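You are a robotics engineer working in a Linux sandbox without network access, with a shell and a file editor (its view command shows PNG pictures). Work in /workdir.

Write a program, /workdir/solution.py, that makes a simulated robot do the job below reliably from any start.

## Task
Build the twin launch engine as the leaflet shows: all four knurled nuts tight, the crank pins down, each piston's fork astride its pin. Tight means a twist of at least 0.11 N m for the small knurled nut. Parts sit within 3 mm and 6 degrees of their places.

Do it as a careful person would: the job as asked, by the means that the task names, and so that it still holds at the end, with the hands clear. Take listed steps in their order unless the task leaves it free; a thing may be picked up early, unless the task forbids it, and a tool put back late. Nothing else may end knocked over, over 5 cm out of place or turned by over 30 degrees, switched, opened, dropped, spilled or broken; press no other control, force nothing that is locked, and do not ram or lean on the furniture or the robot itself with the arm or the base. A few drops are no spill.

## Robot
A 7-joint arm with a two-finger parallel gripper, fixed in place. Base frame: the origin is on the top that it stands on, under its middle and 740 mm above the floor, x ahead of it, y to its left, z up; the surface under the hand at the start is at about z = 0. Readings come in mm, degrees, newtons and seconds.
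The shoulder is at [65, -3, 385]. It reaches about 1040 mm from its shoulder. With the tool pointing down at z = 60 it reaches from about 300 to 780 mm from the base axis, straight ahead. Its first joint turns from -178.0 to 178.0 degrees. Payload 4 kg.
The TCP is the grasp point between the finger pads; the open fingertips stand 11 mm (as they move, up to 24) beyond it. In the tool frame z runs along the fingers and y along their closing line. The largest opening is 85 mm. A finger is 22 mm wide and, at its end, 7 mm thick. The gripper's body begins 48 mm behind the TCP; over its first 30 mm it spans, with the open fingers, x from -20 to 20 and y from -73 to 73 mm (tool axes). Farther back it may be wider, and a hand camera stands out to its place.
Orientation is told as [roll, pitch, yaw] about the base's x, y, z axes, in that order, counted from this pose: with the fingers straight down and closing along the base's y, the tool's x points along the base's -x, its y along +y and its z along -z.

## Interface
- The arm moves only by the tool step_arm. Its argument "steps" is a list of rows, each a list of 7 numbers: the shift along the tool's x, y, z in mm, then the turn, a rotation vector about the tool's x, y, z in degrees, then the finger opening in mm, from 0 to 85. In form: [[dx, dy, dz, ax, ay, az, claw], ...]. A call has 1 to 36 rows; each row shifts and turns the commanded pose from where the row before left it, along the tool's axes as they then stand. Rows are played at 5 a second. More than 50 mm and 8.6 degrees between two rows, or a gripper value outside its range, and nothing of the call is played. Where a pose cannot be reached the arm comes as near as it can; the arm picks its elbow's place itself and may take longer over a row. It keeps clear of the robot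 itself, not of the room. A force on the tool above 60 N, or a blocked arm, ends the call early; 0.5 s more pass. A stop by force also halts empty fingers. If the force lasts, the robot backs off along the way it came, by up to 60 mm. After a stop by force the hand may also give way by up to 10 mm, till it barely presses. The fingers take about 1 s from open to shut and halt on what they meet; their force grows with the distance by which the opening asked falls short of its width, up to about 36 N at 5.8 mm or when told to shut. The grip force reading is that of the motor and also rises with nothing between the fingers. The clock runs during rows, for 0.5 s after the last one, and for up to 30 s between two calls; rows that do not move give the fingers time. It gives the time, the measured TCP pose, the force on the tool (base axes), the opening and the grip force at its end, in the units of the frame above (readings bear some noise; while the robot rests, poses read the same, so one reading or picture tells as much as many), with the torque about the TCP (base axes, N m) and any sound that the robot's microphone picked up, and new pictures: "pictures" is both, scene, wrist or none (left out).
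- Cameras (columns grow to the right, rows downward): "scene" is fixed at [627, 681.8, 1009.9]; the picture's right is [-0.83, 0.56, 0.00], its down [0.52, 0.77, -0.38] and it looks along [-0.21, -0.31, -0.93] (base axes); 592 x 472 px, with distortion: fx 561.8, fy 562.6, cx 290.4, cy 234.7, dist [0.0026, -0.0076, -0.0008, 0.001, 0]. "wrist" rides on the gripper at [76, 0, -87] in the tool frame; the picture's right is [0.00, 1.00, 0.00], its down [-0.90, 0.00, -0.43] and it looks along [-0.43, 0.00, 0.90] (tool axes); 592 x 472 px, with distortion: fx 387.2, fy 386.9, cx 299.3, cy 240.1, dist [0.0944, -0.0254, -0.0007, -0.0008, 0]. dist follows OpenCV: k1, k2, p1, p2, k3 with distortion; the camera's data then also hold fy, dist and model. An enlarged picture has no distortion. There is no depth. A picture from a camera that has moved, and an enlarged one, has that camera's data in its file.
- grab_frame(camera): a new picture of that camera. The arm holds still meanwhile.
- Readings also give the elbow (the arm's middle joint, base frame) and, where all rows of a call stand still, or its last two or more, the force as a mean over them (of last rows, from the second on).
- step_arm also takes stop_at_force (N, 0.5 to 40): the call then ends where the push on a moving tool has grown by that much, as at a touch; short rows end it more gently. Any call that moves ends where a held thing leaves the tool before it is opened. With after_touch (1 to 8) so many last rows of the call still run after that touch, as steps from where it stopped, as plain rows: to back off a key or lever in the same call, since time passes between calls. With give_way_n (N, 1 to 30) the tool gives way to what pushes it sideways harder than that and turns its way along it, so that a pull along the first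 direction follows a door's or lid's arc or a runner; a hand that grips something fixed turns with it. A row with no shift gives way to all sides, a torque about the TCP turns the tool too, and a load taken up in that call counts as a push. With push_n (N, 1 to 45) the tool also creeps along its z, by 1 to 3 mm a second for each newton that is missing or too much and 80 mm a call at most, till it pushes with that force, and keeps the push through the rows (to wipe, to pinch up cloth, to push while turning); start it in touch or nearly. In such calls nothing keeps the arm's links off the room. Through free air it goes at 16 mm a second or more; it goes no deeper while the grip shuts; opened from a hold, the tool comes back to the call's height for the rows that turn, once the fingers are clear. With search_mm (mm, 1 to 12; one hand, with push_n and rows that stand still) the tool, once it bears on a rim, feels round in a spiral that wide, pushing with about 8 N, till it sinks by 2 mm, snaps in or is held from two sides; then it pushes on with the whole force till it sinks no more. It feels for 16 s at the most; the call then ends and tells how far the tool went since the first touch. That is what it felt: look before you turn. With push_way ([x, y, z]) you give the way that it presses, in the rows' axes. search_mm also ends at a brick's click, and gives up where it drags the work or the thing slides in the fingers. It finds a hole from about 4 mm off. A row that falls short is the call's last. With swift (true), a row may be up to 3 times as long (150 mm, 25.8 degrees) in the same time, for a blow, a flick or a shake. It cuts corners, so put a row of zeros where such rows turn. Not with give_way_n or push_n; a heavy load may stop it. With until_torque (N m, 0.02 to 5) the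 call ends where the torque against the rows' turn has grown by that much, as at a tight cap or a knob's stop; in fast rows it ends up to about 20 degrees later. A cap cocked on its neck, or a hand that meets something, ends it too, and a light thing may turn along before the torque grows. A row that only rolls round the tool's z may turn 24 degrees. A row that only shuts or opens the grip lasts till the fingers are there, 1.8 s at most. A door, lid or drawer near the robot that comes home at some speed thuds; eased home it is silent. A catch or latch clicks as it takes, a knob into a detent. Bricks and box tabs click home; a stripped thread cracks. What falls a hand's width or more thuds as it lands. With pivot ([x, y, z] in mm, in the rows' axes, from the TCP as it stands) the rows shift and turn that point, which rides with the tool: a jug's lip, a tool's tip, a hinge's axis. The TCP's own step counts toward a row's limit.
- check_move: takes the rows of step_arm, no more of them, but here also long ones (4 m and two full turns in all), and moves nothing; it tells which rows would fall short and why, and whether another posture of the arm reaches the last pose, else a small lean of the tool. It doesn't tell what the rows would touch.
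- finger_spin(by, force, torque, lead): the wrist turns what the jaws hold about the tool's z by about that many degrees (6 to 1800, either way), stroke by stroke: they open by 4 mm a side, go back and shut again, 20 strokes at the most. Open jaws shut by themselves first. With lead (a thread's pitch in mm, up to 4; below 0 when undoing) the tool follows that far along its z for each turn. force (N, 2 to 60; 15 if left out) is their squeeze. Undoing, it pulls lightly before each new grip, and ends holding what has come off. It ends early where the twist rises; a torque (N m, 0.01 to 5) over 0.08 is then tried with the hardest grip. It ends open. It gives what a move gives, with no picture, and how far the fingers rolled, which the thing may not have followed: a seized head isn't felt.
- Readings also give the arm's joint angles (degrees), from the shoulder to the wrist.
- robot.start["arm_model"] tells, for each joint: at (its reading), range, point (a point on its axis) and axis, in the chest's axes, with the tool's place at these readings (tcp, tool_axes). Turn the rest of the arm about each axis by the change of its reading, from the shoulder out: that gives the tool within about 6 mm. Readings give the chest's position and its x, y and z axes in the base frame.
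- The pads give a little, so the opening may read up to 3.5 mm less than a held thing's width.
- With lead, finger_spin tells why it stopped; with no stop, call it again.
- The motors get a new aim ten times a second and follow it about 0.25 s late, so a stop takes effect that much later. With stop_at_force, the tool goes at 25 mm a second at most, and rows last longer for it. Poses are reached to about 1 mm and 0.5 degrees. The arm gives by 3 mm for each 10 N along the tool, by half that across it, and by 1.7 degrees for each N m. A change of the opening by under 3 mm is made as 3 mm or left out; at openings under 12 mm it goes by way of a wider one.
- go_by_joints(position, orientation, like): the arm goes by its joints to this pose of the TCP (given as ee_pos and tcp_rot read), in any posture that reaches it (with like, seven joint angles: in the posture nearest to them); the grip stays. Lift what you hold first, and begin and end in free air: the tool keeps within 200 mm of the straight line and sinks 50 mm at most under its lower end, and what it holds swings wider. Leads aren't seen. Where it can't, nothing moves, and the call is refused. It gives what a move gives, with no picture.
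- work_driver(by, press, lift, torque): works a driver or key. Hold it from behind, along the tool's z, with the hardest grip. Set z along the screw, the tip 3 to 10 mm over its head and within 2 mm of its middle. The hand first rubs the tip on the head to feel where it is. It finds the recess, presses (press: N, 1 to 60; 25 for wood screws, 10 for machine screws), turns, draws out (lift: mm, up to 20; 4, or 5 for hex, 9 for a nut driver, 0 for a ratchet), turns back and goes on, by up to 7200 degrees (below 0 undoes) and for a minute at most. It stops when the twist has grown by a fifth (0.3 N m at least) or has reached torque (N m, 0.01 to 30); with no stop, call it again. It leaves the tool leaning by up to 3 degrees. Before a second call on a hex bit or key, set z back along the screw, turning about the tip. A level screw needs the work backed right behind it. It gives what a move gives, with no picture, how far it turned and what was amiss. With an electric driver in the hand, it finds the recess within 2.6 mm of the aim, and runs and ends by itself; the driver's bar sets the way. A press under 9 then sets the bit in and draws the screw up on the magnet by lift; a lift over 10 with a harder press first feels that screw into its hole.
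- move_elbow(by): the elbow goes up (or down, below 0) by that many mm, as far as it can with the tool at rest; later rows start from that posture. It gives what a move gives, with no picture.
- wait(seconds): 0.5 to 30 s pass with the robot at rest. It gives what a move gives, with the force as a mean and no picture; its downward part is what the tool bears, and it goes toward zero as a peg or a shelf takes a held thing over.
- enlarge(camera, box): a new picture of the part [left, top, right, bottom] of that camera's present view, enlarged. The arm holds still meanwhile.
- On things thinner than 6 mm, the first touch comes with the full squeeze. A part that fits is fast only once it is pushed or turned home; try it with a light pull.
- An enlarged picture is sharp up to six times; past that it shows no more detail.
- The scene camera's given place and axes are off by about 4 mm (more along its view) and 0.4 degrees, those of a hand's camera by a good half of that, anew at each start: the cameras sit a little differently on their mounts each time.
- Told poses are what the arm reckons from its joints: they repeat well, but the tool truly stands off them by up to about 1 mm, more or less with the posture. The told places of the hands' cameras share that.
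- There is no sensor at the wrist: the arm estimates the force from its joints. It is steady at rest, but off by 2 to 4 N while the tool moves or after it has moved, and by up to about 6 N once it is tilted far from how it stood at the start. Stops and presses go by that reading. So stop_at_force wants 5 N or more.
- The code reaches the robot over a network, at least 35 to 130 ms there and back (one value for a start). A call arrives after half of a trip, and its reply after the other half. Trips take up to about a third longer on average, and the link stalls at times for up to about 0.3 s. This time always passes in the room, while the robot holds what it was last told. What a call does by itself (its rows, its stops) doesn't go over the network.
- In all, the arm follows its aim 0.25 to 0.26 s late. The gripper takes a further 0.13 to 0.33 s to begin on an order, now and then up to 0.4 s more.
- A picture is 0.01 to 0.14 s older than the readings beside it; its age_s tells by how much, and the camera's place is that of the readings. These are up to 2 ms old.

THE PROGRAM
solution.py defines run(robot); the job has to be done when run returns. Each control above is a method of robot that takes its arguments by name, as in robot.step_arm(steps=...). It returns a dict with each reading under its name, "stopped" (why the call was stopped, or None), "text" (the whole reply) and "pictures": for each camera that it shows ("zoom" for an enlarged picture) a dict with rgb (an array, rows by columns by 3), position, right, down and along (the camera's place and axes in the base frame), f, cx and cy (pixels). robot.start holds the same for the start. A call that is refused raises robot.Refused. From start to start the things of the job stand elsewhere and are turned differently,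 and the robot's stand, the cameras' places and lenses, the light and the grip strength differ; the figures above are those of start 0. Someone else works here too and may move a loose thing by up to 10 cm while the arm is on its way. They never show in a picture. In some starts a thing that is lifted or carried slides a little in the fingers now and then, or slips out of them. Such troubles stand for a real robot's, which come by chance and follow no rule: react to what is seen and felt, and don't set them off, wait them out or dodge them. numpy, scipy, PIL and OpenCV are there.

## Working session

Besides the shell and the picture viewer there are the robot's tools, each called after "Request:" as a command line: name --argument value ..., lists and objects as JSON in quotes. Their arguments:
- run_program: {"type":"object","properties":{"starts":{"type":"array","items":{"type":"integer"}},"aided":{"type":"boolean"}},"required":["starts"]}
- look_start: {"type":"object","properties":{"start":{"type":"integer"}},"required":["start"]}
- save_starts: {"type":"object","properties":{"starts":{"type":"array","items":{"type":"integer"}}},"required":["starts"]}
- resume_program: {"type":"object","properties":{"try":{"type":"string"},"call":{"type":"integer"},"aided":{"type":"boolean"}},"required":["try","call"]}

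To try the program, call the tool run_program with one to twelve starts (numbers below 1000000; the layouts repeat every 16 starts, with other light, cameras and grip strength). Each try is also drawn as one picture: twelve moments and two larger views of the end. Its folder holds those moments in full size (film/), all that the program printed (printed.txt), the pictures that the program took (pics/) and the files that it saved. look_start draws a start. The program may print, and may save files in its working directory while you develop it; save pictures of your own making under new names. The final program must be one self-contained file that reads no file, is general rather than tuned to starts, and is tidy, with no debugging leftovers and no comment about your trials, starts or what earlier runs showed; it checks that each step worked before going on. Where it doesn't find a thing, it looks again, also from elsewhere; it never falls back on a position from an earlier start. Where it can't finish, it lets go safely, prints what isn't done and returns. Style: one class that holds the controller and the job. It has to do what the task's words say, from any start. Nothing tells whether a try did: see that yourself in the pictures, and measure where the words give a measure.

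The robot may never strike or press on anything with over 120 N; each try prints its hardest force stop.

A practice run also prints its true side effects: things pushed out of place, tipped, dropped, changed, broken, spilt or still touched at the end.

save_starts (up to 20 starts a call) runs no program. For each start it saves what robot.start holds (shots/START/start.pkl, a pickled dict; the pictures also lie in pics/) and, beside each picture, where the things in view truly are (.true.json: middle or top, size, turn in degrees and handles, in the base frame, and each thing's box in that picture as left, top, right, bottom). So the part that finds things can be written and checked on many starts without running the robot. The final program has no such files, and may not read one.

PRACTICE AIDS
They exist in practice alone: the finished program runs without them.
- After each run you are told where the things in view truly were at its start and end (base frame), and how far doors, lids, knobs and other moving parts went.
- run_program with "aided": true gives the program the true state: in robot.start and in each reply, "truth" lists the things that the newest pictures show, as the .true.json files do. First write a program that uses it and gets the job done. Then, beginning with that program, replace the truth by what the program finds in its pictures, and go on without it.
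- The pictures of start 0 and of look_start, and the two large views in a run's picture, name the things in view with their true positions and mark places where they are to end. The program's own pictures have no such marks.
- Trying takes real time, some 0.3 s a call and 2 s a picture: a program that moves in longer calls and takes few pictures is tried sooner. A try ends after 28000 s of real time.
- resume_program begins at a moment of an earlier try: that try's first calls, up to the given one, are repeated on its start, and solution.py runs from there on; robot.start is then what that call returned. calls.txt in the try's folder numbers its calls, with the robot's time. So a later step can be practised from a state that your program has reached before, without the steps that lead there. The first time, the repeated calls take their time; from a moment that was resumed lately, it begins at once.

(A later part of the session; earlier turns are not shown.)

```bash
cd /workdir; cat src/60_find.py; grep -n "crank\|TROUBLE" runs/078_start176/log.txt | tail -50
```

```text
    # ------------------------------------------------------------ finding the kit

    def spot_kit(self, view):
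        """The kit's rough pose if this picture shows it."""
        whole = make_shape(SHAPES["bed"].solids[:5] + SHAPES["board"].solids + SHAPES["rests"].solids, 3.0)
        offsets = grid(*[np.arange(-48, 49, 4)] * 2, [0])
        found = []
        for middle in red_patches(view, 40)[:3]:
            poses = [shift(*middle[:2], 0) @ turn(Z, yaw) for yaw in range(0, 360, 2)]
            for pose in best_of(sweep([view], whole, poses, offsets, 4, 250), poses, offsets, 3):
                found.append(fit([view], whole, pose, prior=leeway((20, 20, 1), (0.02, 0.02, 5)), reaches=(8, 5, 3)))
        best = max(found, key=lambda result: result.score, default=None)
        return best.pose if best and best.score > 0.33 else None

    def find_kit(self):
        """Finds the engine bed, and calibrates the hand camera on it."""
        self.rise(400)
        scene = self.snap(camera="scene")
        pose = self.spot_kit(scene)
        for heading in (15, 50, -20, 80, -50):
            place = turn(Z, heading)
            if pose is None and self.look_from(carry(place, [420, 0, 560]), carry(place, [520, 0, 0])):
                pose = self.spot_kit(self.snap())
        if pose is None:
            raise InterruptedError("the engine bed was not found")
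        self.place_kit(pose, [scene])
        bed, views, target = SHAPES["bed"], [], carry(pose, 50 * Z)
        for yaw, height in zip(np.arange(0, 360, 60), (225, 340) * 3):
            if self.look_from(target + carry(turn(Z, yaw), [-0.4 * height, 0, height]), target, [yaw]):
                views.append(self.snap_thing(self.bed))
        level = leeway((10, 10, 0.01), (0.01, 0.01, 2))
        rough = max((fit(views, bed, shift(x, y, -pose[2, 3]) @ pose, prior=level, reaches=(6, 5))
                     for x, y in grid([-7, 0, 7], [-7, 0, 7])), key=lambda result: result.score)
        found = fit(views, bed, rough.pose, (), leeway((4, 4, 0.3), (0.005, 0.005, 1.2)), (5, 4, 3, 2, 1, 0.4), True)
        log("kit", found.score, found.pose[:3, 3], found.mount[:3, 3], turn_vector(found.mount[:3, :3]))
        if found.score < 0.3:
            raise InterruptedError("the engine bed could not be measured")
        self.mount = found.mount
        self.place_kit(found.pose, [scene, self.snap(camera="scene")])

    def place_kit(self, pose, views):
        """Enters the kit, with its tall parts in their holders till they have been looked for."""
        self.kit = pose
        self.things[1:] = [self.new_thing(kind, pose) for kind in ("bed", "board", "rests", "sill")]
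        self.bed = self.things[1]
        self.things.append(self.new_thing("leaflet", find_leaflet(views, pose)))
        self.things += [self.new_thing(kind, pose @ shift(*at)) for kind, at in STOWED]

    # ------------------------------------------------------------ finding the parts

    def overview(self):
        """Pictures that show every place of the work area from at least two sides."""
        views, stations = [], np.arange(-380, 381, 190)
        for side, stations in ((70, stations), (-130, stations[::-1])):
            for station in stations:
                target = carry(self.kit, [station, -10, 0])
                wanted = carry(self.kit, [station, side, 450])
                inward = unit((SHOULDER - wanted) * (1, 1, 0))
                if any(self.look_from(wanted + drawn * inward, target) for drawn in (0, 50, -50, 100, 160)):
                    views += [self.snap(carry(self.kit, grid([station - 115, station + 115], across, [0, 40])))
                              for across in ([-240, 0], [-10, 230])]
        return views

    def views_around(self, place, half=140):
        """Pictures of the surroundings of a place from three sides."""
        views = []
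        for _ in range(3):
            if self.look_at(place * (1, 1, 0) + grid([-40, 40], [-40, 40], [20]), 2.8 * half, views):
                views += [self.snap(place * (1, 1, 0) + grid([-8 * a, half * a], [-8 * b, half * b], [0, 40]))
                          for a in BOTH for b in BOTH]
        return views

    def missing(self):
        counts = {kind: part.count - sum(t.kind == kind for t in self.things) for kind, part in PARTS.items()}
        return {kind: count for kind, count in counts.items() if count > 0}

    def forget(self, thing):
        self.things = [other for other in self.things if other is not thing]
        self.former.append(thing)

    def lose(self, thing, how):
        """Gives up what is known of a part's place, unless the keeps lock it in, and interrupts what was going on."""
        if not (thing.kind == "crank" and self.fitted("keep")):
            self.forget(thing)
        self.held, self.last_seen = None, thing.pose[:3, 3]
        raise InterruptedError(f"the {thing.kind} {how}")

    def doubt(self, thing, why):
        """Loses a part, and trusts its place less when it is searched for."""
        self.decoys.append(carry(thing.pose, thing.shape.middle))
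        self.lose(thing, why)

    def roll_call(self, views):
        """Forgets the loose parts that are no longer where the pictures should show them."""
        for thing in self.loose():
            shown = best_views(views, carry(thing.pose, thing.shape.middle), self.others(thing), 3)
            if shown and thing is not self.held:
                found = judge(shown, thing.shape, thing.pose, self.others(thing), self.wood, leeway(1.5, 2), (2.5, 1))
                if found.extent > 4 * thing.shape.radius and (found.worth < 0.17 or found.colour < 0.2):
                    log("gone", thing.kind, found.score, found.colour, found.extent)
                    self.forget(thing)

    def search(self, views, levels):
        """Looks for the missing parts in the pictures: the large ones, and those that lie plainly, first."""
        self.roll_call(views)
        area = chart(views, self.things, self.kit, self.wood, levels)
        if area.cloth.sum() > 3000 and not any(thing.kind == "cloth" for thing in self.things):
            low, high = np.percentile(grid(*AREA)[area.cloth.ravel()], (6, 94), axis=0)
            folds = make_shape([box("cloth", (low[0], high[0]), (low[1], high[1]), (0, 20))], 8.0)
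            self.things.append(self.new_thing("cloth", self.kit, folds))
        for odd, least in ((False, 0.36), (True, 0.33), (True, 0.2)):
            for kind, count in self.missing().items():
                for found in self.candidates(views, area, kind, odd):
                    if count and found.worth > least and self.can_lie(SHAPES[kind], found.pose):
                        log("found", kind, within(self.kit, found.middle), lean_of(kind, found.pose), found.score, found.colour)
                        self.things.append(self.new_thing(kind, found.pose))
                        taken = np.zeros_like(area.cloth)
                        taken[cell_of(within(self.kit, carry(found.pose, SHAPES[kind].points)))] = True
                        taken = ndimage.binary_dilation(taken, iterations=3)
                        area.busy[:, taken], area.unseen[:, taken], count = 0, True, count - 1

    def can_lie(self, shape, pose, skip=None):
        """Whether a part could rest so: over the table, on something, and in nothing."""
        points = carry(pose, shape.points[::2])
        rooms, middle = self.room(points, skip, 9.0), carry(pose, shape.middle)
        rivals = [t for t in self.others(skip) if t.shape is shape or t.kind in PARTS and t.seat is None]
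        apart = all((distance(rival.shape, within(rival.pose, points)) < 1).mean() < 0.1 for rival in rivals)
        return apart and within(self.kit, middle)[1] > AREA[1][0] and rooms.min() < 7 and np.percentile(rooms, 10) > -3

    def candidates(self, views, area, kind, odd):
        """The poses at which the pictures may show a kind of part, the best first."""
        shape, results = SHAPES[kind], []
        known = [thing for thing in self.others(None) if thing.kind != "cloth"]
        guesses = []
        for thing in [thing for thing in self.former if thing.kind == kind][-3:]:
            guesses += [(0.7, thing.pose), *nudged_poses(views, thing, known)]
        for spot, oddly in itertools.product(spots_in(area), {False, odd}):
            guesses += likely_poses(views, kind, spot, area, known, self.kit, oddly)
        tried, most = [], 6 + 4 * (PARTS[kind].count + len(area.levels))
        for rough, pose in sorted(guesses, key=lambda guess: -guess[0]):
            middle = carry(pose, shape.middle)
            if rough > 0.42 and len(tried) < most and sum(length(middle - other) < 10 for other in tried) < 2 + odd:
                tried.append(middle)
                found = judge(best_views(views, middle, known, 4), shape, pose, known, self.wood,
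                              leeway(4, 10), (3, 1.5, 0.8))
                found.middle = carry(found.pose, shape.middle)
                shown = found.extent / (shape.step * (len(shape.edges) + len(shape.flanks)))
                found.worth *= min(1, 1.2 * shown ** 0.5)
                found.worth *= 0.7 ** sum(length(found.middle - place) < 10 for place in self.decoys)
                if found.colour > 0.25:
                    results.append(found)
        return sorted(results, key=lambda result: (0.2 - result.worth) * result.extent ** 0.5)

    def survey(self, levels=GROUND):
        views = self.overview()
        if self.wood is None:
            self.wood = wood_colour(views, self.kit)
        self.search(views, levels)

    def look_for_missing(self):
        """Searches around where a part was last seen, then everywhere, while one is unaccounted for."""
        place, self.last_seen = self.last_seen, None
        self.rise(self.aim[2, 3] + 30)
        self.set_claw(FULL_OPENING)
        if place is not None:
            over_engine = length(within(self.kit, place)[:2]) < 170
            self.search(self.views_around(place), GROUND + ENGINE_LEVELS * bool(over_engine))
        if self.missing():
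            self.survey(GROUND + ENGINE_LEVELS)

    def measure(self, thing, views):
        """The best fit of a loose part near its known place, in its known attitude or another one."""
        shape, others = thing.shape, self.others(thing)
        middle = carry(thing.pose, shape.middle)
        turns = [np.eye(4)]
        if shape.radius < 40:
            turns += [turn(thing.pose[:3, 1], 180)] + [turn(way, 18 * side) for way in (X, Y) for side in BOTH]
        starts = [shift(*middle) @ turned @ shift(*-middle) @ thing.pose for turned in turns]
        if thing.kind == "crank":
            starts = [thing.pose @ turn(Z, end) @ turn(X, roll) for end in (0, 180) for roll in (0, -40, 40, 180)]
        fits = [judge(views, shape, start, others, self.wood, leeway(4, 12), COARSE) for start in starts]
        if max(found.worth for found in fits) < 0.47:
            spot = within(self.kit, middle) * (1, 1, carry(thing.pose, shape.edges)[:, 2].min() > 22)
            guesses = nudged_poses(views, thing, others)
            for odd in (False, True):
                guesses += likely_poses(views, thing.kind, spot, None, others, self.kit, odd)
            fits += [judge(views, shape, start, others, self.wood, leeway(4, 12), COARSE) for _, start in guesses]
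        log("  measure", [round(f.worth, 2) for f in fits])
        best = max(fits, key=lambda found: (found.worth - 0.2) * found.extent)
        level = squared(thing.kind, best.pose)
        if level is not None:
            in_slot = thing.kind == "piston" and level[2, 2] > 0.9
            level = frame(level[:3, 3], self.kit[:3, :3]) if in_slot else level
            level = judge(views, shape, level, others, self.wood, leeway(10, 0.02) if in_slot else LEVEL, FINE)
            best = level if level.worth > (0.8 if in_slot else 0.92) * best.worth else best
        return best

    def close_views(self, thing):
        """Close pictures of a part from two sides."""
        views, points = [], carry(thing.pose, thing.shape.points)
        for _ in range(2):
            if self.look_at(points, 165 + thing.shape.radius, views, thing):
                views.append(self.snap_thing(thing, 9))
        return views

    def inspect(self, thing):
        """Measures a loose part by a close look."""
        views = self.close_views(thing)
        if not views:
            raise InterruptedError(f"the camera could not be brought to the {thing.kind}")
        found = self.measure(thing, views)
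        log("inspect", thing.kind, len(views), within(self.kit, found.pose[:3, 3]), lean_of(thing.kind, found.pose), found.score, found.colour, misfit(thing.kind, found.pose, thing.pose))
        if found.worth < 0.3 or not self.can_lie(thing.shape, found.pose, thing):
            self.doubt(thing, "is no longer where it was")
        thing.pose = found.pose
        self.former.append(self.new_thing(thing.kind, thing.pose))
2:54|79 found crank [-53.4 -152.9 21.7] 90.11 0.43 0.96
14:54|115 == seat crank [0.00 0.00 66.0]
16:61|130 inspect crank 2 [-46.8 -140.9 22.1] 89.93 0.46 0.97 (0.73 1.43)
27:85|164   home crank 0.92 [-0.25 0.14 -0.93] (-0.10 1.70 -1.00)
30:97|177   crank 0.52 -0.44 78.97 1801.17 [0.01 0.13 -0.00]
33:125|219   crank 0.49 0.07 23.24 1740.08 [0.03 0.14 -0.00]
36:146|246   crank 0.46 -0.28 0.84 1690.93 [0.02 0.19 -0.00]
37:147|247 TILT crank (0)
131:401|683 TROUBLE the nut slipped out of the fingers 
205:609|1046   crank 0.48 -0.50 2.75 1420.00 [-0.33 -0.44 0.00]
233:665|1103 TROUBLE the pillar slipped out of the fingers 
287:813|1251   crank 0.51 -0.50 4.49 1326.11 [-0.20 -0.20 0.00]
290:832|1269   crank 0.52 0.05 -4.42 1292.48 [-0.16 -0.15 0.00]
293:850|1286   crank 0.48 -0.01 3.68 1360.46 [-0.07 -0.41 0.00]
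296:867|1303   crank 0.47 -0.05 1.76 1372.00 [0.01 -0.27 0.00]
299:884|1321   crank 0.48 -0.03 -1.05 1338.44 [-0.14 -0.27 0.00]
309:902|1338 TROUBLE the platform slipped out of the fingers 
311:909|1346   crank 0.47 -0.12 -0.76 1357.88 [-0.15 -0.37 0.00]
314:926|1365   crank 0.48 -0.02 4.61 1347.88 [-0.09 -0.32 0.00]
317:944|1385   crank 0.47 -0.01 -2.34 1369.23 [-0.06 -0.06 0.00]
320:961|1404   crank 0.48 -0.01 -1.05 1375.58 [0.01 -0.27 0.00]
443:1264|1767 ALLT crank:3 keep:0 keep:0 wheel:14 pillar:0 pillar:0 platform:0 cylinder:0 piston:0 head:0 cylinder:0 piston:0 head:0 nut:0 nut:0 nut:0
444:1275|1775   crank 0.48 0.21 -1.46 791.07 [-0.27 -0.23 0.00]
447:1297|1797   crank 0.46 0.24 3.60 785.13 [-0.34 -0.28 0.00]
450:1320|1820   crank 0.45 0.17 22.53 757.58 [-0.34 -0.17 0.00]
453:1347|1854   crank 0.56 -0.30 -24.64 745.77 [-0.24 -0.36 0.00]
456:1371|1884   crank 0.46 -0.36 -41.70 759.45 [-0.21 -0.26 0.00]
459:1399|1920   crank 0.52 -0.25 32.29 775.36 [-0.19 -0.02 0.00]
463:1417|1943 ALLT crank:3 keep:0 keep:0 wheel:14 pillar:0 pillar:0 pillar:0 platform:0 cylinder:0 piston:0 head:0 cylinder:0 piston:0 head:0 nut:0 nut:0
464:1417|1943 TROUBLE the crank could not be set with its pins down 
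465:1428|1953   crank 0.48 -0.37 -7.89 765.12 [-0.31 -0.16 0.00]
468:1451|1976   crank 0.48 -0.25 8.52 816.67 [-0.24 -0.20 0.00]
471:1475|2002   crank 0.49 -0.21 -3.52 812.24 [-0.27 -0.13 0.00]
474:1497|2023   crank 0.49 -0.18 -3.62 798.01 [-0.32 -0.07 0.00]
477:1519|2046   crank 0.47 -0.18 -0.29 805.83 [-0.39 -0.06 0.00]
479:1520|2046 ALLT crank:2 keep:0 keep:0 wheel:13 pillar:0 pillar:0 pillar:0 pillar:0 platform:0 cylinder:0 piston:0 head:0 cylinder:0 piston:0 head:0 nut:0
```

```bash
cd /workdir; cat dev/r_force.py dev/r_end.py dev/devtools.py dev/t_roll.py; ls runs/078_start176 | head -20; ls runs/078_start176/pics | tail -60
```

```text
def run(robot):
    b = _builder(robot)
    step, survey = b.step, b.survey
    def logged(seat):
        b.done = next(i for i, s in enumerate(SEATS) if s is seat)
        if b.done == 0 and not _os.path.exists('first'): open('first', 'w'); _save(b)
        log('== seat', seat.kind, seat.pose[:3, 3])
        try:
            ok = step(seat); b.done += ok
            return ok
        finally:
            _save(b)
    b.step = logged
    b.build()
    log('END', getattr(b, 'done', None))
_step = EngineBuilder.step
def _tilts(self, seat):
    ok = _step(self, seat)
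    if ok:
        t = self.robot.grab_frame(camera="scene")["truth"]
        log("TILT", seat.kind, [i["tilt"] for i in t if "crank" in i["name"]])
        if seat is SEATS[-1]: log("ALLT", " ".join("%s:%s" % (i["name"].split()[-1], i.get("tilt")) for i in t))
    return ok
EngineBuilder.step = _tilts
_measure, _true = EngineBuilder.measure_crank, EngineBuilder.true_crank
def _m(self, crank):
    home, slid, roll = _measure(self, crank)
    if self._force: self._force = False; roll += 4.5 * np.sign(roll)
    return home, slid, roll
def _t(self, *a):
    self._force = bool(a)
    try: return _true(self, *a)
    finally:
        if a:
            t = self.robot.grab_frame(camera="scene")["truth"]
            log("TILT", "TRUED", [i["tilt"] for i in t if "crank" in i["name"]])
            if len(a) == 1: log("ALLT", " ".join("%s:%s" % (i["name"].split()[-1], i.get("tilt")) for i in t))
EngineBuilder.measure_crank, EngineBuilder.true_crank = _m, _t


def run(robot):
    b = _builder(robot); b.aim = b.tool
    def tilt(): 
        t = robot.grab_frame(camera="scene")["truth"]; log("TILT", [(i["centre"], i["tilt"]) for i in t if "crank" in i["name"]]); return t
    tilt()
    for limit in (2.0, 0.3):
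        log("END", b.attempt(b.true_crank, 2.0, limit)); t = tilt()
    log("ALLT", " ".join("%s:%s" % (i["name"].split()[-1], i.get("tilt")) for i in t))
    print(b.misplaced()); b.stand_back()


import pickle as _pickle, time as _time, os as _os, base64 as _b64
_T0 = _time.time(); _CALLS = [0]; _B = [None]
def _fmt(x):
    if isinstance(x, (float, np.floating)): return '%.2f' % x
    if isinstance(x, np.ndarray): return '[' + ' '.join('%.1f' % v if abs(v) > 20 else '%.2f' % v for v in x.ravel()) + ']'
    if isinstance(x, (tuple, list)): return '(' + ' '.join(map(_fmt, x)) + ')'
    return str(x)
_LOG = [None]
def log(*a):
    if _LOG[0] is None: _LOG[0] = open('log.txt', 'w')
    print('%d|%.0f' % (_CALLS[0], _time.time() - _T0), *map(_fmt, a), file=_LOG[0], flush=True)
_USUAL = ('time', 'ee_pos', 'tcp_rot', 'ft_', 'opening', 'finger_force', 'joint', 'elbow', 'chest', 'mean force')
class _Counted:
    def __init__(self, robot):
        self._r = robot; self.start = dict(robot.start); self.Refused = robot.Refused
        if _STATE:
            self.start = dict(robot.wait(seconds=0.5)); _CALLS[0] += 1
            self.start['pictures'] = {c: robot.grab_frame(camera=c)['pictures'][c] for c in ('wrist', 'scene')}; _CALLS[0] += 2
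    def __getattr__(self, name):
        f = getattr(self._r, name)
        def g(**k):
            j0, t0 = (_B[0].joints, _B[0].reply['time']) if _B[0] is not None else (None, 0)
            try: r = f(**k)
            except self.Refused as e:
                log('   ! refused', name, str(e)[:300]); raise
            _CALLS[0] += 1
            if name == 'go_by_joints' and j0 is not None:
                with open('hops.txt', 'a') as h: print(_CALLS[0], r['time'] - t0, *j0, *k['like'], *r['joint angles'], file=h)  # HOP
            extra = [l for l in r.get('text', '').split('\n') if l and not l.startswith(_USUAL)]
            if extra and name not in ('enlarge', 'grab_frame'): log('   !', name, ' | '.join(extra))
            if name == 'step_arm' and _B[0] is not None and _B[0].kit is not None:
                room = _B[0].arm_room(np.array(r['joint angles']))
                if room < 3: log('   ARMROOM', room, np.array(r['joint angles']).round())
            return r
        return g
def _state(b):
    return dict(joints=b.joints, opening=b.opening, done=getattr(b, 'done', None), former=[(t.kind, t.pose) for t in b.former], last_seen=b.last_seen, kit=b.kit, mount=b.mount, wood=b.wood, aim=b.aim, claw=b.claw, grasp=b.grasp, width=getattr(b, 'width', None), calls=_CALLS[0],
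        things=[dict(kind=t.kind, pose=t.pose, seat=next((i for i, s in enumerate(SEATS) if s is t.seat), None), failures=t.failures, held=t is b.held,
                     solids=[vars(s) for s in t.shape.solids] if t.kind == 'cloth' else None) for t in b.things])
def _save(b, tag=''):
    _pickle.dump(_state(b), open('state_%04d%s.pkl' % (_CALLS[0], tag), 'wb'))
def _restore(b, s):
    for k in ('kit', 'mount', 'wood', 'aim', 'claw', 'grasp', 'width'): setattr(b, k, s[k])
    b.things = []; _CALLS[0] += s['calls']
    for d in s['things']:
        t = b.new_thing(d['kind'], d['pose'], make_shape([Record(**x) for x in d['solids']], 8.0) if d['solids'] else None)
        t.seat = None if d['seat'] is None else SEATS[d['seat']]; t.failures = d['failures']; b.things.append(t)
        if d['held']: b.held = t
    if not any(t.kind == 'sill' for t in b.things): b.things.append(b.new_thing('sill', b.kit))
    b.bed = b.things[1]; b.last_seen = s.get('last_seen'); b.former = [b.new_thing(*f) for f in s.get('former', [])]; b.done = s.get('done')
def _builder(robot):
    b = EngineBuilder(_Counted(robot))
    if _STATE: _restore(b, _pickle.loads(_b64.b64decode(_STATE)))
    _B[0] = b
    return b
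def _trace(e):
    import traceback
    return '' if isinstance(e, InterruptedError) else 'Traceback ' + traceback.format_exc()[-900:]
import sys
sys.argv=['x']
exec(open('t_last.py').read())
for run in sorted(glob.glob('/workdir/runs/076_start*')):
    st=sorted(glob.glob(run+'/state_*.pkl'))
    if not st: continue
    b=load(st[-1]); fs=sorted(glob.glob(run+'/pics/*_zoom.png'),key=num); b.opening=85
    views=[view(f,b.mount) for f in fs[-3:]]
    for v in views: v.tool=v.told@S.inverse(S.CAMERA); v.blockers=[b.hand(v.tool)]
    crank,seat=b.fitted('crank')[0],S.SEATS[0]
    engine=S.fit(views,b.bed.shape,b.bed.pose,b.others(b.bed),S.leeway((2,2,0.005),0.01)).pose
    bear=S.leeway((3,0.01,0.01),(20,0.01,0.01),engine[:3,:3]); out=[]
    for r0 in (-15,0,15):
        f=S.fit(views,crank.shape,engine@seat.pose@S.turn(S.X,r0),b.others(crank),bear,S.COARSE); p=S.inverse(engine@seat.pose)@f.pose
        out.append((round(f.score,2),round(f.extent),round(p[0,3],1),round(np.degrees(np.arctan2(p[2,1],p[1,1])),1)))
    print(run[-3:],[tuple(map(float,o)) for o in out])
calls.txt
film
film.png
first
hops.txt
log.txt
pics
printed.txt
solution.py
state_0054.pkl
state_0147.pkl
state_0188.pkl
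state_0231.pkl
state_0306.pkl
state_0375.pkl
state_0401.pkl
state_0494.pkl
state_0566.pkl
state_0610.pkl
state_0647.pkl
851_zoom.json
851_zoom.png
860_zoom.json
860_zoom.png
861_zoom.json
861_zoom.png
862_scene.json
862_scene.png
866_zoom.json
866_zoom.png
869_zoom.json
869_zoom.png
874_zoom.json
874_zoom.png
885_zoom.json
885_zoom.png
888_zoom.json
888_zoom.png
893_zoom.json
893_zoom.png
903_zoom.json
903_zoom.png
906_zoom.json
906_zoom.png
912_zoom.json
912_zoom.png
921_zoom.json
921_zoom.png
924_zoom.json
924_zoom.png
929_zoom.json
929_zoom.png
938_zoom.json
938_zoom.png
941_zoom.json
941_zoom.png
942_scene.json
942_scene.png
946_zoom.json
946_zoom.png
949_zoom.json
949_zoom.png
953_zoom.json
953_zoom.png
958_zoom.json
958_zoom.png
963_zoom.json
963_zoom.png
966_zoom.json
966_zoom.png
971_zoom.json
971_zoom.png
980_zoom.json
980_zoom.png
983_zoom.json
983_zoom.png
989_zoom.json
989_zoom.png
999_zoom.json
999_zoom.png
```

```bash
cd /workdir; sed -n 440,480p runs/078_start176/log.txt; ls runs/078_start176/pics | grep png | sort -n | tail -40; sed -n 1264,1330p runs/078_start176/calls.txt | cut -c1-150
```

```text
1263|1766   guide 0.42 1231.96 [-0.35 -0.16 0.00]
1263|1766   sits 0.55 0.91 [0.29 -0.33 0.40] 0.62 0.17 0.55 0.54 399.48
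1264|1767 TILT head (3)
1264|1767 ALLT crank:3 keep:0 keep:0 wheel:14 pillar:0 pillar:0 platform:0 cylinder:0 piston:0 head:0 cylinder:0 piston:0 head:0 nut:0 nut:0 nut:0
1275|1775   crank 0.48 0.21 -1.46 791.07 [-0.27 -0.23 0.00]
1281|1781   pre 0.46 0.35 [-1.09 0.01 0.00]
1283|1784   closed 10.00 10.00 29.00
1297|1797   crank 0.46 0.24 3.60 785.13 [-0.34 -0.28 0.00]
1303|1803   pre 0.47 0.36 [-1.41 -0.01 0.00]
1305|1805   closed 10.00 10.00 28.60
1320|1820   crank 0.45 0.17 22.53 757.58 [-0.34 -0.17 0.00]
1327|1827   pre 0.46 0.41 [-0.81 0.04 0.00]
1329|1830   closed 10.00 10.00 28.80
1347|1854   crank 0.56 -0.30 -24.64 745.77 [-0.24 -0.36 0.00]
1353|1861   pre 0.46 0.50 [-1.37 -0.76 0.00]
1355|1863   closed 9.70 10.00 29.00
1371|1884   crank 0.46 -0.36 -41.70 759.45 [-0.21 -0.26 0.00]
1377|1890   pre 0.46 0.34 [-1.13 0.02 0.00]
1379|1893   closed 10.00 10.00 28.90
1399|1920   crank 0.52 -0.25 32.29 775.36 [-0.19 -0.02 0.00]
1406|1925   pre 0.40 0.56 [-0.92 -0.20 0.00]
1408|1928   closed 9.70 10.00 28.40
1417|1943 TILT TRUED (3)
1417|1943 ALLT crank:3 keep:0 keep:0 wheel:14 pillar:0 pillar:0 pillar:0 platform:0 cylinder:0 piston:0 head:0 cylinder:0 piston:0 head:0 nut:0 nut:0
1417|1943 TROUBLE the crank could not be set with its pins down 
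1428|1953   crank 0.48 -0.37 -7.89 765.12 [-0.31 -0.16 0.00]
1434|1958   pre 0.48 0.40 [-1.27 -0.46 0.00]
1436|1961   closed 10.00 10.00 29.20
1451|1976   crank 0.48 -0.25 8.52 816.67 [-0.24 -0.20 0.00]
1457|1982   pre 0.45 0.37 [-0.95 -0.63 0.00]
1459|1985   closed 10.00 10.00 28.50
1475|2002   crank 0.49 -0.21 -3.52 812.24 [-0.27 -0.13 0.00]
1481|2008   pre 0.46 0.34 [-0.99 0.17 0.00]
1483|2010   closed 10.00 10.00 28.70
1497|2023   crank 0.49 -0.18 -3.62 798.01 [-0.32 -0.07 0.00]
1503|2028   pre 0.46 0.34 [-0.97 0.08 0.00]
1505|2032   closed 10.00 10.00 29.00
1519|2046   crank 0.47 -0.18 -0.29 805.83 [-0.39 -0.06 0.00]
1520|2046 TILT TRUED (2)
1520|2046 ALLT crank:2 keep:0 keep:0 wheel:13 pillar:0 pillar:0 pillar:0 pillar:0 platform:0 cylinder:0 piston:0 head:0 cylinder:0 piston:0 head:0 nut:0
1531|2056   sits 0.66 0.91 [-0.05 0.43 0.93] 1.02 0.60 0.66 0.66 102.06
1320_zoom.png
1321_zoom.png
1322_scene.png
1328_zoom.png
1333_zoom.png
1339_zoom.png
1350_zoom.png
1355_zoom.png
1361_zoom.png
1373_zoom.png
1378_zoom.png
1386_zoom.png
1401_zoom.png
1406_zoom.png
1412_zoom.png
1425_zoom.png
1430_zoom.png
1436_zoom.png
1453_zoom.png
1459_zoom.png
1466_zoom.png
1477_scene.png
1483_zoom.png
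1488_zoom.png
1494_zoom.png
1506_zoom.png
1511_zoom.png
1517_zoom.png
1530_zoom.png
1535_zoom.png
1541_zoom.png
1553_zoom.png
1558_zoom.png
1564_zoom.png
1575_zoom.png
1580_zoom.png
1581_scene.png
1586_zoom.png
1589_zoom.png
1592_zoom.png
1264 2610.1 s grab_frame
1265 2612.2 s step_arm
1266 2613.4 s step_arm
1267 2616.1 s go_by_joints
1268 2618.8 s step_arm
1269 2619.9 s wait
1270 2620.0 s enlarge
1271 2621.6 s step_arm
1272 2630.8 s go_by_joints
1273 2632.8 s step_arm
1274 2633.9 s wait
1275 2634.0 s enlarge
1276 2636.5 s step_arm
1277 2637.6 s step_arm
1278 2643.6 s go_by_joints
1279 2650.1 s step_arm
1280 2651.2 s wait
1281 2651.4 s enlarge
1282 2653.1 s step_arm
1283 2654.7 s step_arm
1284 2655.7 s step_arm
1285 2657.4 s step_arm
1286 2658.6 s step_arm
1287 2660.8 s step_arm
1288 2662.9 s step_arm
1289 2667.2 s go_by_joints
1290 2668.5 s step_arm
1291 2669.6 s wait
1292 2669.7 s enlarge
1293 2671.4 s step_arm
1294 2680.7 s go_by_joints
1295 2682.8 s step_arm
1296 2683.9 s wait
1297 2684.0 s enlarge
1298 2686.3 s step_arm
1299 2687.3 s step_arm
1300 2693.1 s go_by_joints
1301 2699.6 s step_arm
1302 2700.8 s wait
1303 2700.9 s enlarge
1304 2702.6 s step_arm
1305 2704.2 s step_arm
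1306 2705.0 s step_arm
1307 2705.8 s step_arm
1308 2707.5 s step_arm
1309 2708.7 s step_arm
1310 2710.9 s step_arm
1311 2713.1 s step_arm
1312 2717.2 s go_by_joints
1313 2718.4 s step_arm
1314 2719.5 s wait
1315 2719.6 s enlarge
1316 2721.2 s step_arm
1317 2730.5 s go_by_joints
1318 2732.4 s step_arm
1319 2733.6 s wait
1320 2733.7 s enlarge
1321 2736.2 s step_arm
1322 2737.2 s step_arm
1323 2740.4 s go_by_joints
1324 2743.5 s go_by_joints
1325 2750.1 s step_arm
1326 2751.2 s wait
1327 2751.3 s enlarge
1328 2753.1 s step_arm
1329 2754.9 s step_arm
1330 2755.9 s step_arm
```

```bash
cd /workdir; cat dev/t_last.py dev/t_hid.py | head -80; cat src/50_arm.py
```

```text
import sys, glob, os, json, numpy as np, pickle
sys.argv, args = ['x'], sys.argv[1:]
exec(open('t_hid.py').read())
from PIL import Image
def num(f): return int(os.path.basename(f).split('_')[0])
def view(f, mount=np.eye(4)):
    p = json.load(open(f[:-4] + '.json')); p['rgb'] = np.array(Image.open(f).convert('RGB')); return S.make_view(p, mount)
def engine(run, x, y, yaw):
    fs = sorted(glob.glob('/workdir/runs/%s/pics/*_zoom.png' % run), key=num)
    pose = S.shift(x, y, 0) @ S.turn(S.Z, yaw)
    cal = [view(f) for f in fs[1:7]]
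    found = S.fit(cal, S.SHAPES['bed'], pose, (), S.leeway((4, 4, 0.3), (0.005, 0.005, 1.2)), (5, 4, 3, 2, 1, 0.4), True)
    b = load('../runs/070_start149/state_1270.pkl')
    b.kit = b.bed.pose = found.pose; b.things = [b.things[0], b.bed]
    for seat in S.SEATS:
        t = b.new_thing(seat.kind, b.bed.pose @ seat.pose); t.seat = seat; b.things.append(t)
    views = [view(f, found.mount) for f in fs[-3:]]
    for v in views:
        v.tool = v.told @ S.inverse(S.CAMERA); b.opening = 85; v.blockers = [b.hand(v.tool)]
    return b, views, found, fs
if args:
    b, views, found, fs = engine(args[0], *map(float, args[1:4]))
    print('kit', found.score, found.pose[:3, 3])
    S.log = lambda *a: print(*map(S._fmt, a))
    eng = S.fit(views, b.bed.shape, b.bed.pose, b.others(b.bed), S.leeway((2, 2, 0.005), 0.3), S.COARSE).pose
    for t in b.things:
        if t.seat: print(t.kind, t.seat.pose[:3, 3], end=' '); print(b.sits(t, eng @ t.seat.pose, views, False))
import sys, pickle, glob, time, numpy as np
import sol as S
S._STATE=None
class R:
    start=pickle.load(open(sorted(glob.glob('/workdir/shots/*/start.pkl'))[0],'rb')); Refused=Exception
def load(f):
    b=S.EngineBuilder(R()); s=pickle.load(open(f,'rb')); S._restore(b,s); b.joints=s['joints']; b.opening=s['opening']; return b
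oos=S.EngineBuilder.out_of_sight
for f in sys.argv[1:]:
    b=load(f)
    if b.held or b.done is None or b.done>=len(S.SEATS): continue
    seat=S.SEATS[b.done]
    for t in b.loose(seat.kind)[:2]:
        out=[]
        for on in (0,1):
            S.EngineBuilder.out_of_sight=oos if on else (lambda *a: False)
            t0=time.time(); p=b.plan(t,seat)
            if p is None: out.append(None); continue
            tool=p.tool@S.shift(0,0,-b.standoff(t,p.tool))
            pts=S.carry(t.pose,t.shape.points[::1+len(t.shape.points)//40])
            out.append((round(p.cost,2),p.direct,round(S.blocked(S.Record(pose=tool@S.CAMERA,blockers=[]),pts,b.others(t)).mean(),2),round(time.time()-t0,1)))
        print(f.split('/')[-1],t.kind,[tuple(map(float,o)) if o else o for o in out])


class EngineBuilder:
    """The controller and the job."""

    def __init__(self, robot):
        self.robot = robot
        self.take_in(robot.start)
        self.aim, self.claw = self.tool, FULL_OPENING       # what the arm and the fingers were last told
        self.mount = np.eye(4)                              # how the hand camera truly sits, against its told place
        self.kit = self.bed = self.wood = None              # the kit's pose, the engine bed, the board's colour
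        self.held = self.grasp = self.width = None          # the held part, its pose in the tool, its width there
        self.things = [self.new_thing("stand", np.eye(4))]  # all that is known to be in the room
        self.last_seen = None                               # where to begin the next search
        self.former, self.decoys = [], []                   # where parts have been, and where they only seemed to be
        self.barred = []                                    # tool poses that the arm found no free way to
        self.engine_lost = False

    @staticmethod
    def new_thing(kind, pose, shape=None):
        return Record(kind=kind, shape=shape or SHAPES[kind], pose=pose, seat=None, failures=0)

    def others(self, thing):
        return [other for other in self.things if other is not thing and other is not self.held]

    def loose(self, kind=None):
        return [t for t in self.things if t.kind in PARTS and t.seat is None and kind in (None, t.kind)]

    def fitted(self, kind):
        return [t for t in self.things if t.kind == kind and (t.seat or kind == "bed")]

    # ------------------------------------------------------------ the arm

    def take_in(self, reply):
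        self.reply = reply
        axes = Rotation.from_euler("xyz", reply["tcp_rot"], degrees=True).as_matrix()
        self.tool = frame(reply["ee_pos"], axes) @ FINGERS_DOWN
        self.joints = np.array(reply["joint angles"], float)
        self.opening = float(reply["opening"])

    def call(self, control, **arguments):
        """Calls a control of the robot. Losing the held part interrupts whatever was going on."""
        self.take_in(getattr(self.robot, control)(**arguments))
        if self.reply["stopped"]:
            self.aim = self.tool
        if self.held:
            self.held.pose = self.tool @ self.grasp
            if "left the tool" in self.reply["text"] or not self.grip_holds():
                log("  slip", self.opening, self.reply["finger_force"], within(self.kit, self.held.pose[:3, 3]))
                self.lose(self.held, "slipped out of the fingers")
        return self.reply

    def grip_holds(self):
        return -4.5 < self.opening - self.width < 3

    def rows_to(self, goal, stride):
        """Rows of step_arm for a straight move, and where they end: shifts go by tenths of a mm."""
        start = pose = self.aim
        way, swing = goal[:3, 3] - start[:3, 3], turn_vector(start[:3, :3].T @ goal[:3, :3])
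        count = int(max(1, np.ceil(length(way) / stride), np.ceil(length(swing) / min(8, 1 + stride / 3))))
        rows = []
        for share in np.linspace(0, 1, count + 1)[1:]:
            step = np.round(within(pose, start[:3, 3] + share * way), 1)
            twist = np.round(turn_vector(pose[:3, :3].T @ (start @ turn(swing, share))[:3, :3]), 2)
            rows.append([*step.tolist(), *twist.tolist(), self.claw])
            pose = pose @ shift(*step) @ turn(twist, 1)
        return rows, pose

    def move(self, goal, stride=20, **options):
        """Moves the tool straight to a pose. Tells whether it got there without a stop."""
        rows, end = self.rows_to(goal, stride)
        for first in range(0, len(rows), 36):
            reply = self.call("step_arm", steps=rows[first:first + 36], **options)
            if reply["stopped"] or "out of reach" in reply["text"]:
                self.aim = self.tool
                return False
        self.aim = end
        return True

    def set_claw(self, opening):
        self.claw = float(np.clip(opening, 0, FULL_OPENING))
        self.call("step_arm", steps=[[0, 0, 0, 0, 0, 0, self.claw]] * 3)

    def hand(self, tool):
        return self.new_thing("hand", tool, hand_shape(round(self.opening)))

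    # ------------------------------------------------------------ room to move

    def room(self, points, skip=None, most=40.0):
        """Each point's distance from the mat, the walls and the known things."""
        result = np.minimum(points[:, 2], most)
        if self.kit is not None:
            result = np.minimum(result, (WALLS - within(self.kit, points)[:, :2]).min(1))
        low, high = points.min(0) - most, points.max(0) + most
        for thing in self.others(skip):
            middle = carry(thing.pose, thing.shape.middle)
            if length(np.clip(middle, low, high) - middle) < thing.shape.radius:
                local = within(thing.pose, points)
                near = np.flatnonzero(solid_distance(thing.shape.bounds, local) < result)
                if len(near):
                    result[near] = np.minimum(result[near], distance(thing.shape, local[near]))
        return result

    def hand_room(self, tool, opening, skip=None):
        shape = hand_shape(round(min(opening, FULL_OPENING)))
        return (self.room(carry(tool, shape.probes), skip, 20.0) - shape.room).min()

    def arm_room(self, joints):
        """The room left around the arm, whose elbow and wrist stand out to both sides."""
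        elbow, wrist, tool = arm_links(joints)
        rails = [np.linspace(carry(elbow, 45 * side * Y), wrist[:3, 3], 8) for side in BOTH]
        spine = np.vstack([carry(wrist, [-25 * Y, 25 * Y]), np.linspace(SHOULDER, elbow[:3, 3], 9)[4:], *rails,
                           carry(tool, [-270 * Z, -230 * Z])])
        rooms = self.room(spine, most=92.0)
        return min(rooms[:2].min() - 62, rooms.min() - 50)

    def posture(self, tool):
        """The cost and the joint angles of the handiest posture for a pose, or None."""
        if any(length(tool[:3, 3] - pose[:3, 3]) < 30 and (tool * pose)[:3, :3].sum() > 2.95 for pose in self.barred):
            return None
        return next((found for found in postures(tool) if self.arm_room(found[1]) > 5), None)

    def load_points(self):
        """Points on the hand and on what it holds, in the tool's frame."""
        points = hand_shape(round(self.opening)).probes[::3]
        return np.vstack([points, carry(self.grasp, self.held.shape.points[::4])]) if self.held else points

    def line_is_clear(self, start, goal):
        """Whether a straight move keeps clear, or at least comes no nearer to things than its ends."""
        points, way = self.load_points(), goal[:3, 3] - start[:3, 3]
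        rooms = [self.room(carry(start, points) + share * way, most=8.0).min()
                 for share in np.linspace(0, 1, 2 + int(length(way) / 15))]
        return min(rooms) > min(5, rooms[0] - 0.5, rooms[-1] - 0.5)

    def swing_is_clear(self, start, first, last):
        """Whether hand, load and arm keep well clear on a joint move from a tool pose."""
        points, origin = self.load_points(), arm_links(first)[2][:3, 3]
        floor = 95 if length(arm_links(last)[2][:3, 3] - origin) > 90 else 30
        least = min(0, self.arm_room(first) - 2)
        for share in np.linspace(0, 1, 4 + int(np.abs(last - first).max() / 5)):
            joints = first + share * (last - first)
            placed = carry(arm_links(joints)[2], points) + (start[:3, 3] - origin) * (1 - share)
            if placed[:, 2].min() < floor or self.room(placed, most=16.0).min() < 15 or self.arm_room(joints) < least:
                return False
        return True

    def swing(self, goal, joints, halvings=5):
        """A joint move. Where it is wide or refused it is made in halves, lest the robot pick a way of its own."""
        if not is_wide(self.joints, joints):
            angles = Rotation.from_matrix((goal @ FINGERS_DOWN)[:3, :3]).as_euler("xyz", degrees=True)
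            with contextlib.suppress(self.robot.Refused):
                stopped = self.call("go_by_joints", position=goal[:3, 3].tolist(), orientation=angles.tolist(),
                                    like=joints.tolist())["stopped"]
                self.aim = self.tool if stopped else goal
                return not stopped
            log("  ref", halvings, self.joints.round(), joints.round())
        half = (self.joints + joints) / 2
        return (halvings > 0 and self.swing(arm_links(half)[2], half, halvings - 1)
                and (np.abs(self.joints - half).max() < 10 or self.swing_is_clear(self.tool, self.joints, joints))
                and self.swing(goal, joints, halvings - 1))

    def raised(self, tool, joints, height):
        """A pose lifted to a height and shifted so that the arm neither folds nor meets things; and its joints."""
        inward, least = unit((SHOULDER - tool[:3, 3]) * (1, 1, 0)), min(0, self.arm_room(joints) - 2)
        for aside in (0, 70, -70) if tool[2, 3] < height - 5 else ():
            lifted = shift(*(aside * np.cross(Z, inward) + (height - tool[2, 3]) * Z)) @ tool
            paths = [np.linspace(tool, shift(*drawn * inward) @ lifted, 6)
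                     for drawn in (0, 30, -30, 60, -60, 100, -100, 150)]
            for path in sorted(paths, key=lambda path: max(440, reach_left(path).max()) // 8):
                near = min((q for _, q in postures(path[-1])), key=lambda q: length(q - joints), default=None)
                if near is not None and self.arm_room(near) > least and self.line_is_clear(tool, path[-1]):
                    return path[-1], near
        return tool, joints

    def rise(self, height):
        self.move(self.raised(self.aim, self.joints, height)[0])

    def descend(self, goal):
        """Goes down to a pose. At a touch it goes back up, and notes the place as one to look at."""
        start = self.aim
        if self.move(goal, stop_at_force=15):
            return True
        self.last_seen = goal[:3, 3]
        self.move(start)
        return False

    def travel(self, goal):
        """Takes the tool to a pose in free air: up as far as needed, across, and down.

        Where no single joint move gets across, it goes by way of a posture high over the table.
        """
        final = self.posture(goal)
        routes = [(None, height) for height in (0, 120, 150, 180, 210, 250, 290, 340)]
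        routes += itertools.product((0.5, 0, 1, None), (150, 250, 340, 420))
        refusals = 0
        for detour, height in routes if final else ():
            stops = [self.raised(self.aim, self.joints, height), self.raised(goal, final[1], height)]
            (up, first), (over, last) = stops
            if detour is not None:
                x, y, _ = (1 - detour) * up[:3, 3] + detour * over[:3, 3] - SHOULDER
                high = np.array([np.degrees(np.arctan2(y, x)), 15, 0, 85, 0, 75, (first[6] + last[6]) / 2])
                stops.insert(1, (arm_links(high)[2], high))
            if all(self.swing_is_clear(*start, end[1]) for start, end in zip(stops, stops[1:])):
                if up is not self.aim and not self.move(up):
                    return False
                if all(self.swing_is_clear(self.tool, self.joints, q) and self.swing(tool, q) for tool, q in stops[1:]):
                    return over is goal or self.descend(goal)
                if self.reply["stopped"]:
                    self.barred.append(goal)
                    raise InterruptedError("the arm met something on its way")
                refusals += 1
                if refusals > 3:
                    break
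        return False

    # ------------------------------------------------------------ looking

    def snap(self, points=None, camera="wrist"):
        """An enlarged picture that holds the points, or the camera's whole view."""
        lens = self.robot.start["pictures"][camera]
        size = np.array(lens["rgb"].shape[1::-1])
        low, high = np.zeros(2), size
        if points is not None:
            eye = Record(pose=self.tool @ CAMERA @ self.mount, f=lens["f"], centre=np.array([lens["cx"], lens["cy"]]))
            pixels = np.clip(project(eye, points), 0, size)
            half = size / 2 * np.clip(((np.ptp(pixels, axis=0) + 16) / size).max(), 1 / 6, 1)
            middle = np.clip((pixels.min(0) + pixels.max(0)) / 2, half, size - half)
            low, high = middle - half, middle + half
        picture = self.robot.enlarge(camera=camera, box=[int(edge) for edge in (*low, *high)])["pictures"]["zoom"]
        if camera != "wrist":
            return make_view(picture)
        view = make_view(picture, self.mount)
        view.tool = view.told @ inverse(CAMERA)
        view.blockers = [self.hand(view.tool)]
        return view

    def snap_thing(self, thing, margin=5.0):
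        """A picture of a thing, taken once the arm has come to rest."""
        self.call("wait", seconds=0.5)
        points = carry(thing.pose, thing.shape.edges)
        return self.snap(np.vstack([points + margin * side * way for side in BOTH for way in (X, Y)]))

    def eye_poses(self, eye, target, yaws=range(0, 360, 30)):
        """Tool poses, with their costs, that have the camera at a place and the target in its clear view."""
        outward = unit((eye - SHOULDER) * (1, 1, 0))
        for lean, yaw in itertools.product((0, 15, -15, 30, 45), yaws):
            camera = frame(eye, (turn(np.cross(outward, Z), lean) @ turn(Z, yaw) @ FINGERS_DOWN @ CAMERA)[:3, :3])
            right, down, along = within(camera, target)
            if along > 0 and abs(right) < 0.3 * along and -0.3 * along < down < 0.15 * along:
                yield abs(lean) / 40 + np.hypot(right, down) / along, camera @ inverse(CAMERA)

    def go_to_best(self, options):
        """Travels to the handiest of some tool poses, each given with a cost of its own."""
        rated = []
        for cost, tool in sorted(options, key=lambda option: option[0]):
            reached = self.posture(tool)
            if reached and self.hand_room(tool, self.opening) > 12:
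                rated.append((cost + reached[0] + np.abs(reached[1] - self.joints).max() / 300, tool))
            if len(rated) > 12:
                break
        return any(self.travel(tool) for _, tool in sorted(rated, key=lambda option: option[0])[:3])

    def look_from(self, eye, target, yaws=range(0, 360, 30)):
        return self.go_to_best(self.eye_poses(eye, target, yaws))

    def look_at(self, points, far, earlier=(), skip=None):
        """Brings the camera to where it sees the points well, and from a side unlike the earlier views'."""
        target, options = points.mean(0), []
        points = points[::1 + len(points) // 40]
        for slant, heading, extra in itertools.product((22, 38, 8), range(0, 360, 30), (0, 70)):
            way = carry(turn(Z, heading) @ turn(Y, slant), Z)
            eye = target + (far + extra) * way
            unseen = blocked(Record(pose=shift(*eye), blockers=[]), points, self.others(skip)).mean()
            like = sum(max(0, 1 - angle_between(way, unit(view.pose[:3, 3] - target)) / 45) for view in earlier)
            options += [(cost + 5 * unseen + 5 * like + extra / 100 + abs(slant - 25) / 40, tool)
                        for cost, tool in self.eye_poses(eye, target, heading + np.array([180, 90, -90, 0]))]
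        return self.go_to_best(options)
```

```bash
cd /workdir; python - <<'E'
from PIL import Image
fs=[1328,1333,1350,1355,1373,1378,1401,1406,1425,1430,1483,1488]
W=Image.new('RGB',(592*4,472*3))
for i,f in enumerate(fs):
    W.paste(Image.open(f'runs/078_start176/pics/{f}_zoom.png').convert('RGB').resize((592,472)),((i%4)*592,(i//4)*472))
W.resize((1776,1062)).save('/tmp/m.png')
E
ls runs/078_start176/state*| tail -3
```

```text
runs/078_start176/state_1186.pkl
runs/078_start176/state_1225.pkl
runs/078_start176/state_1264.pkl
```

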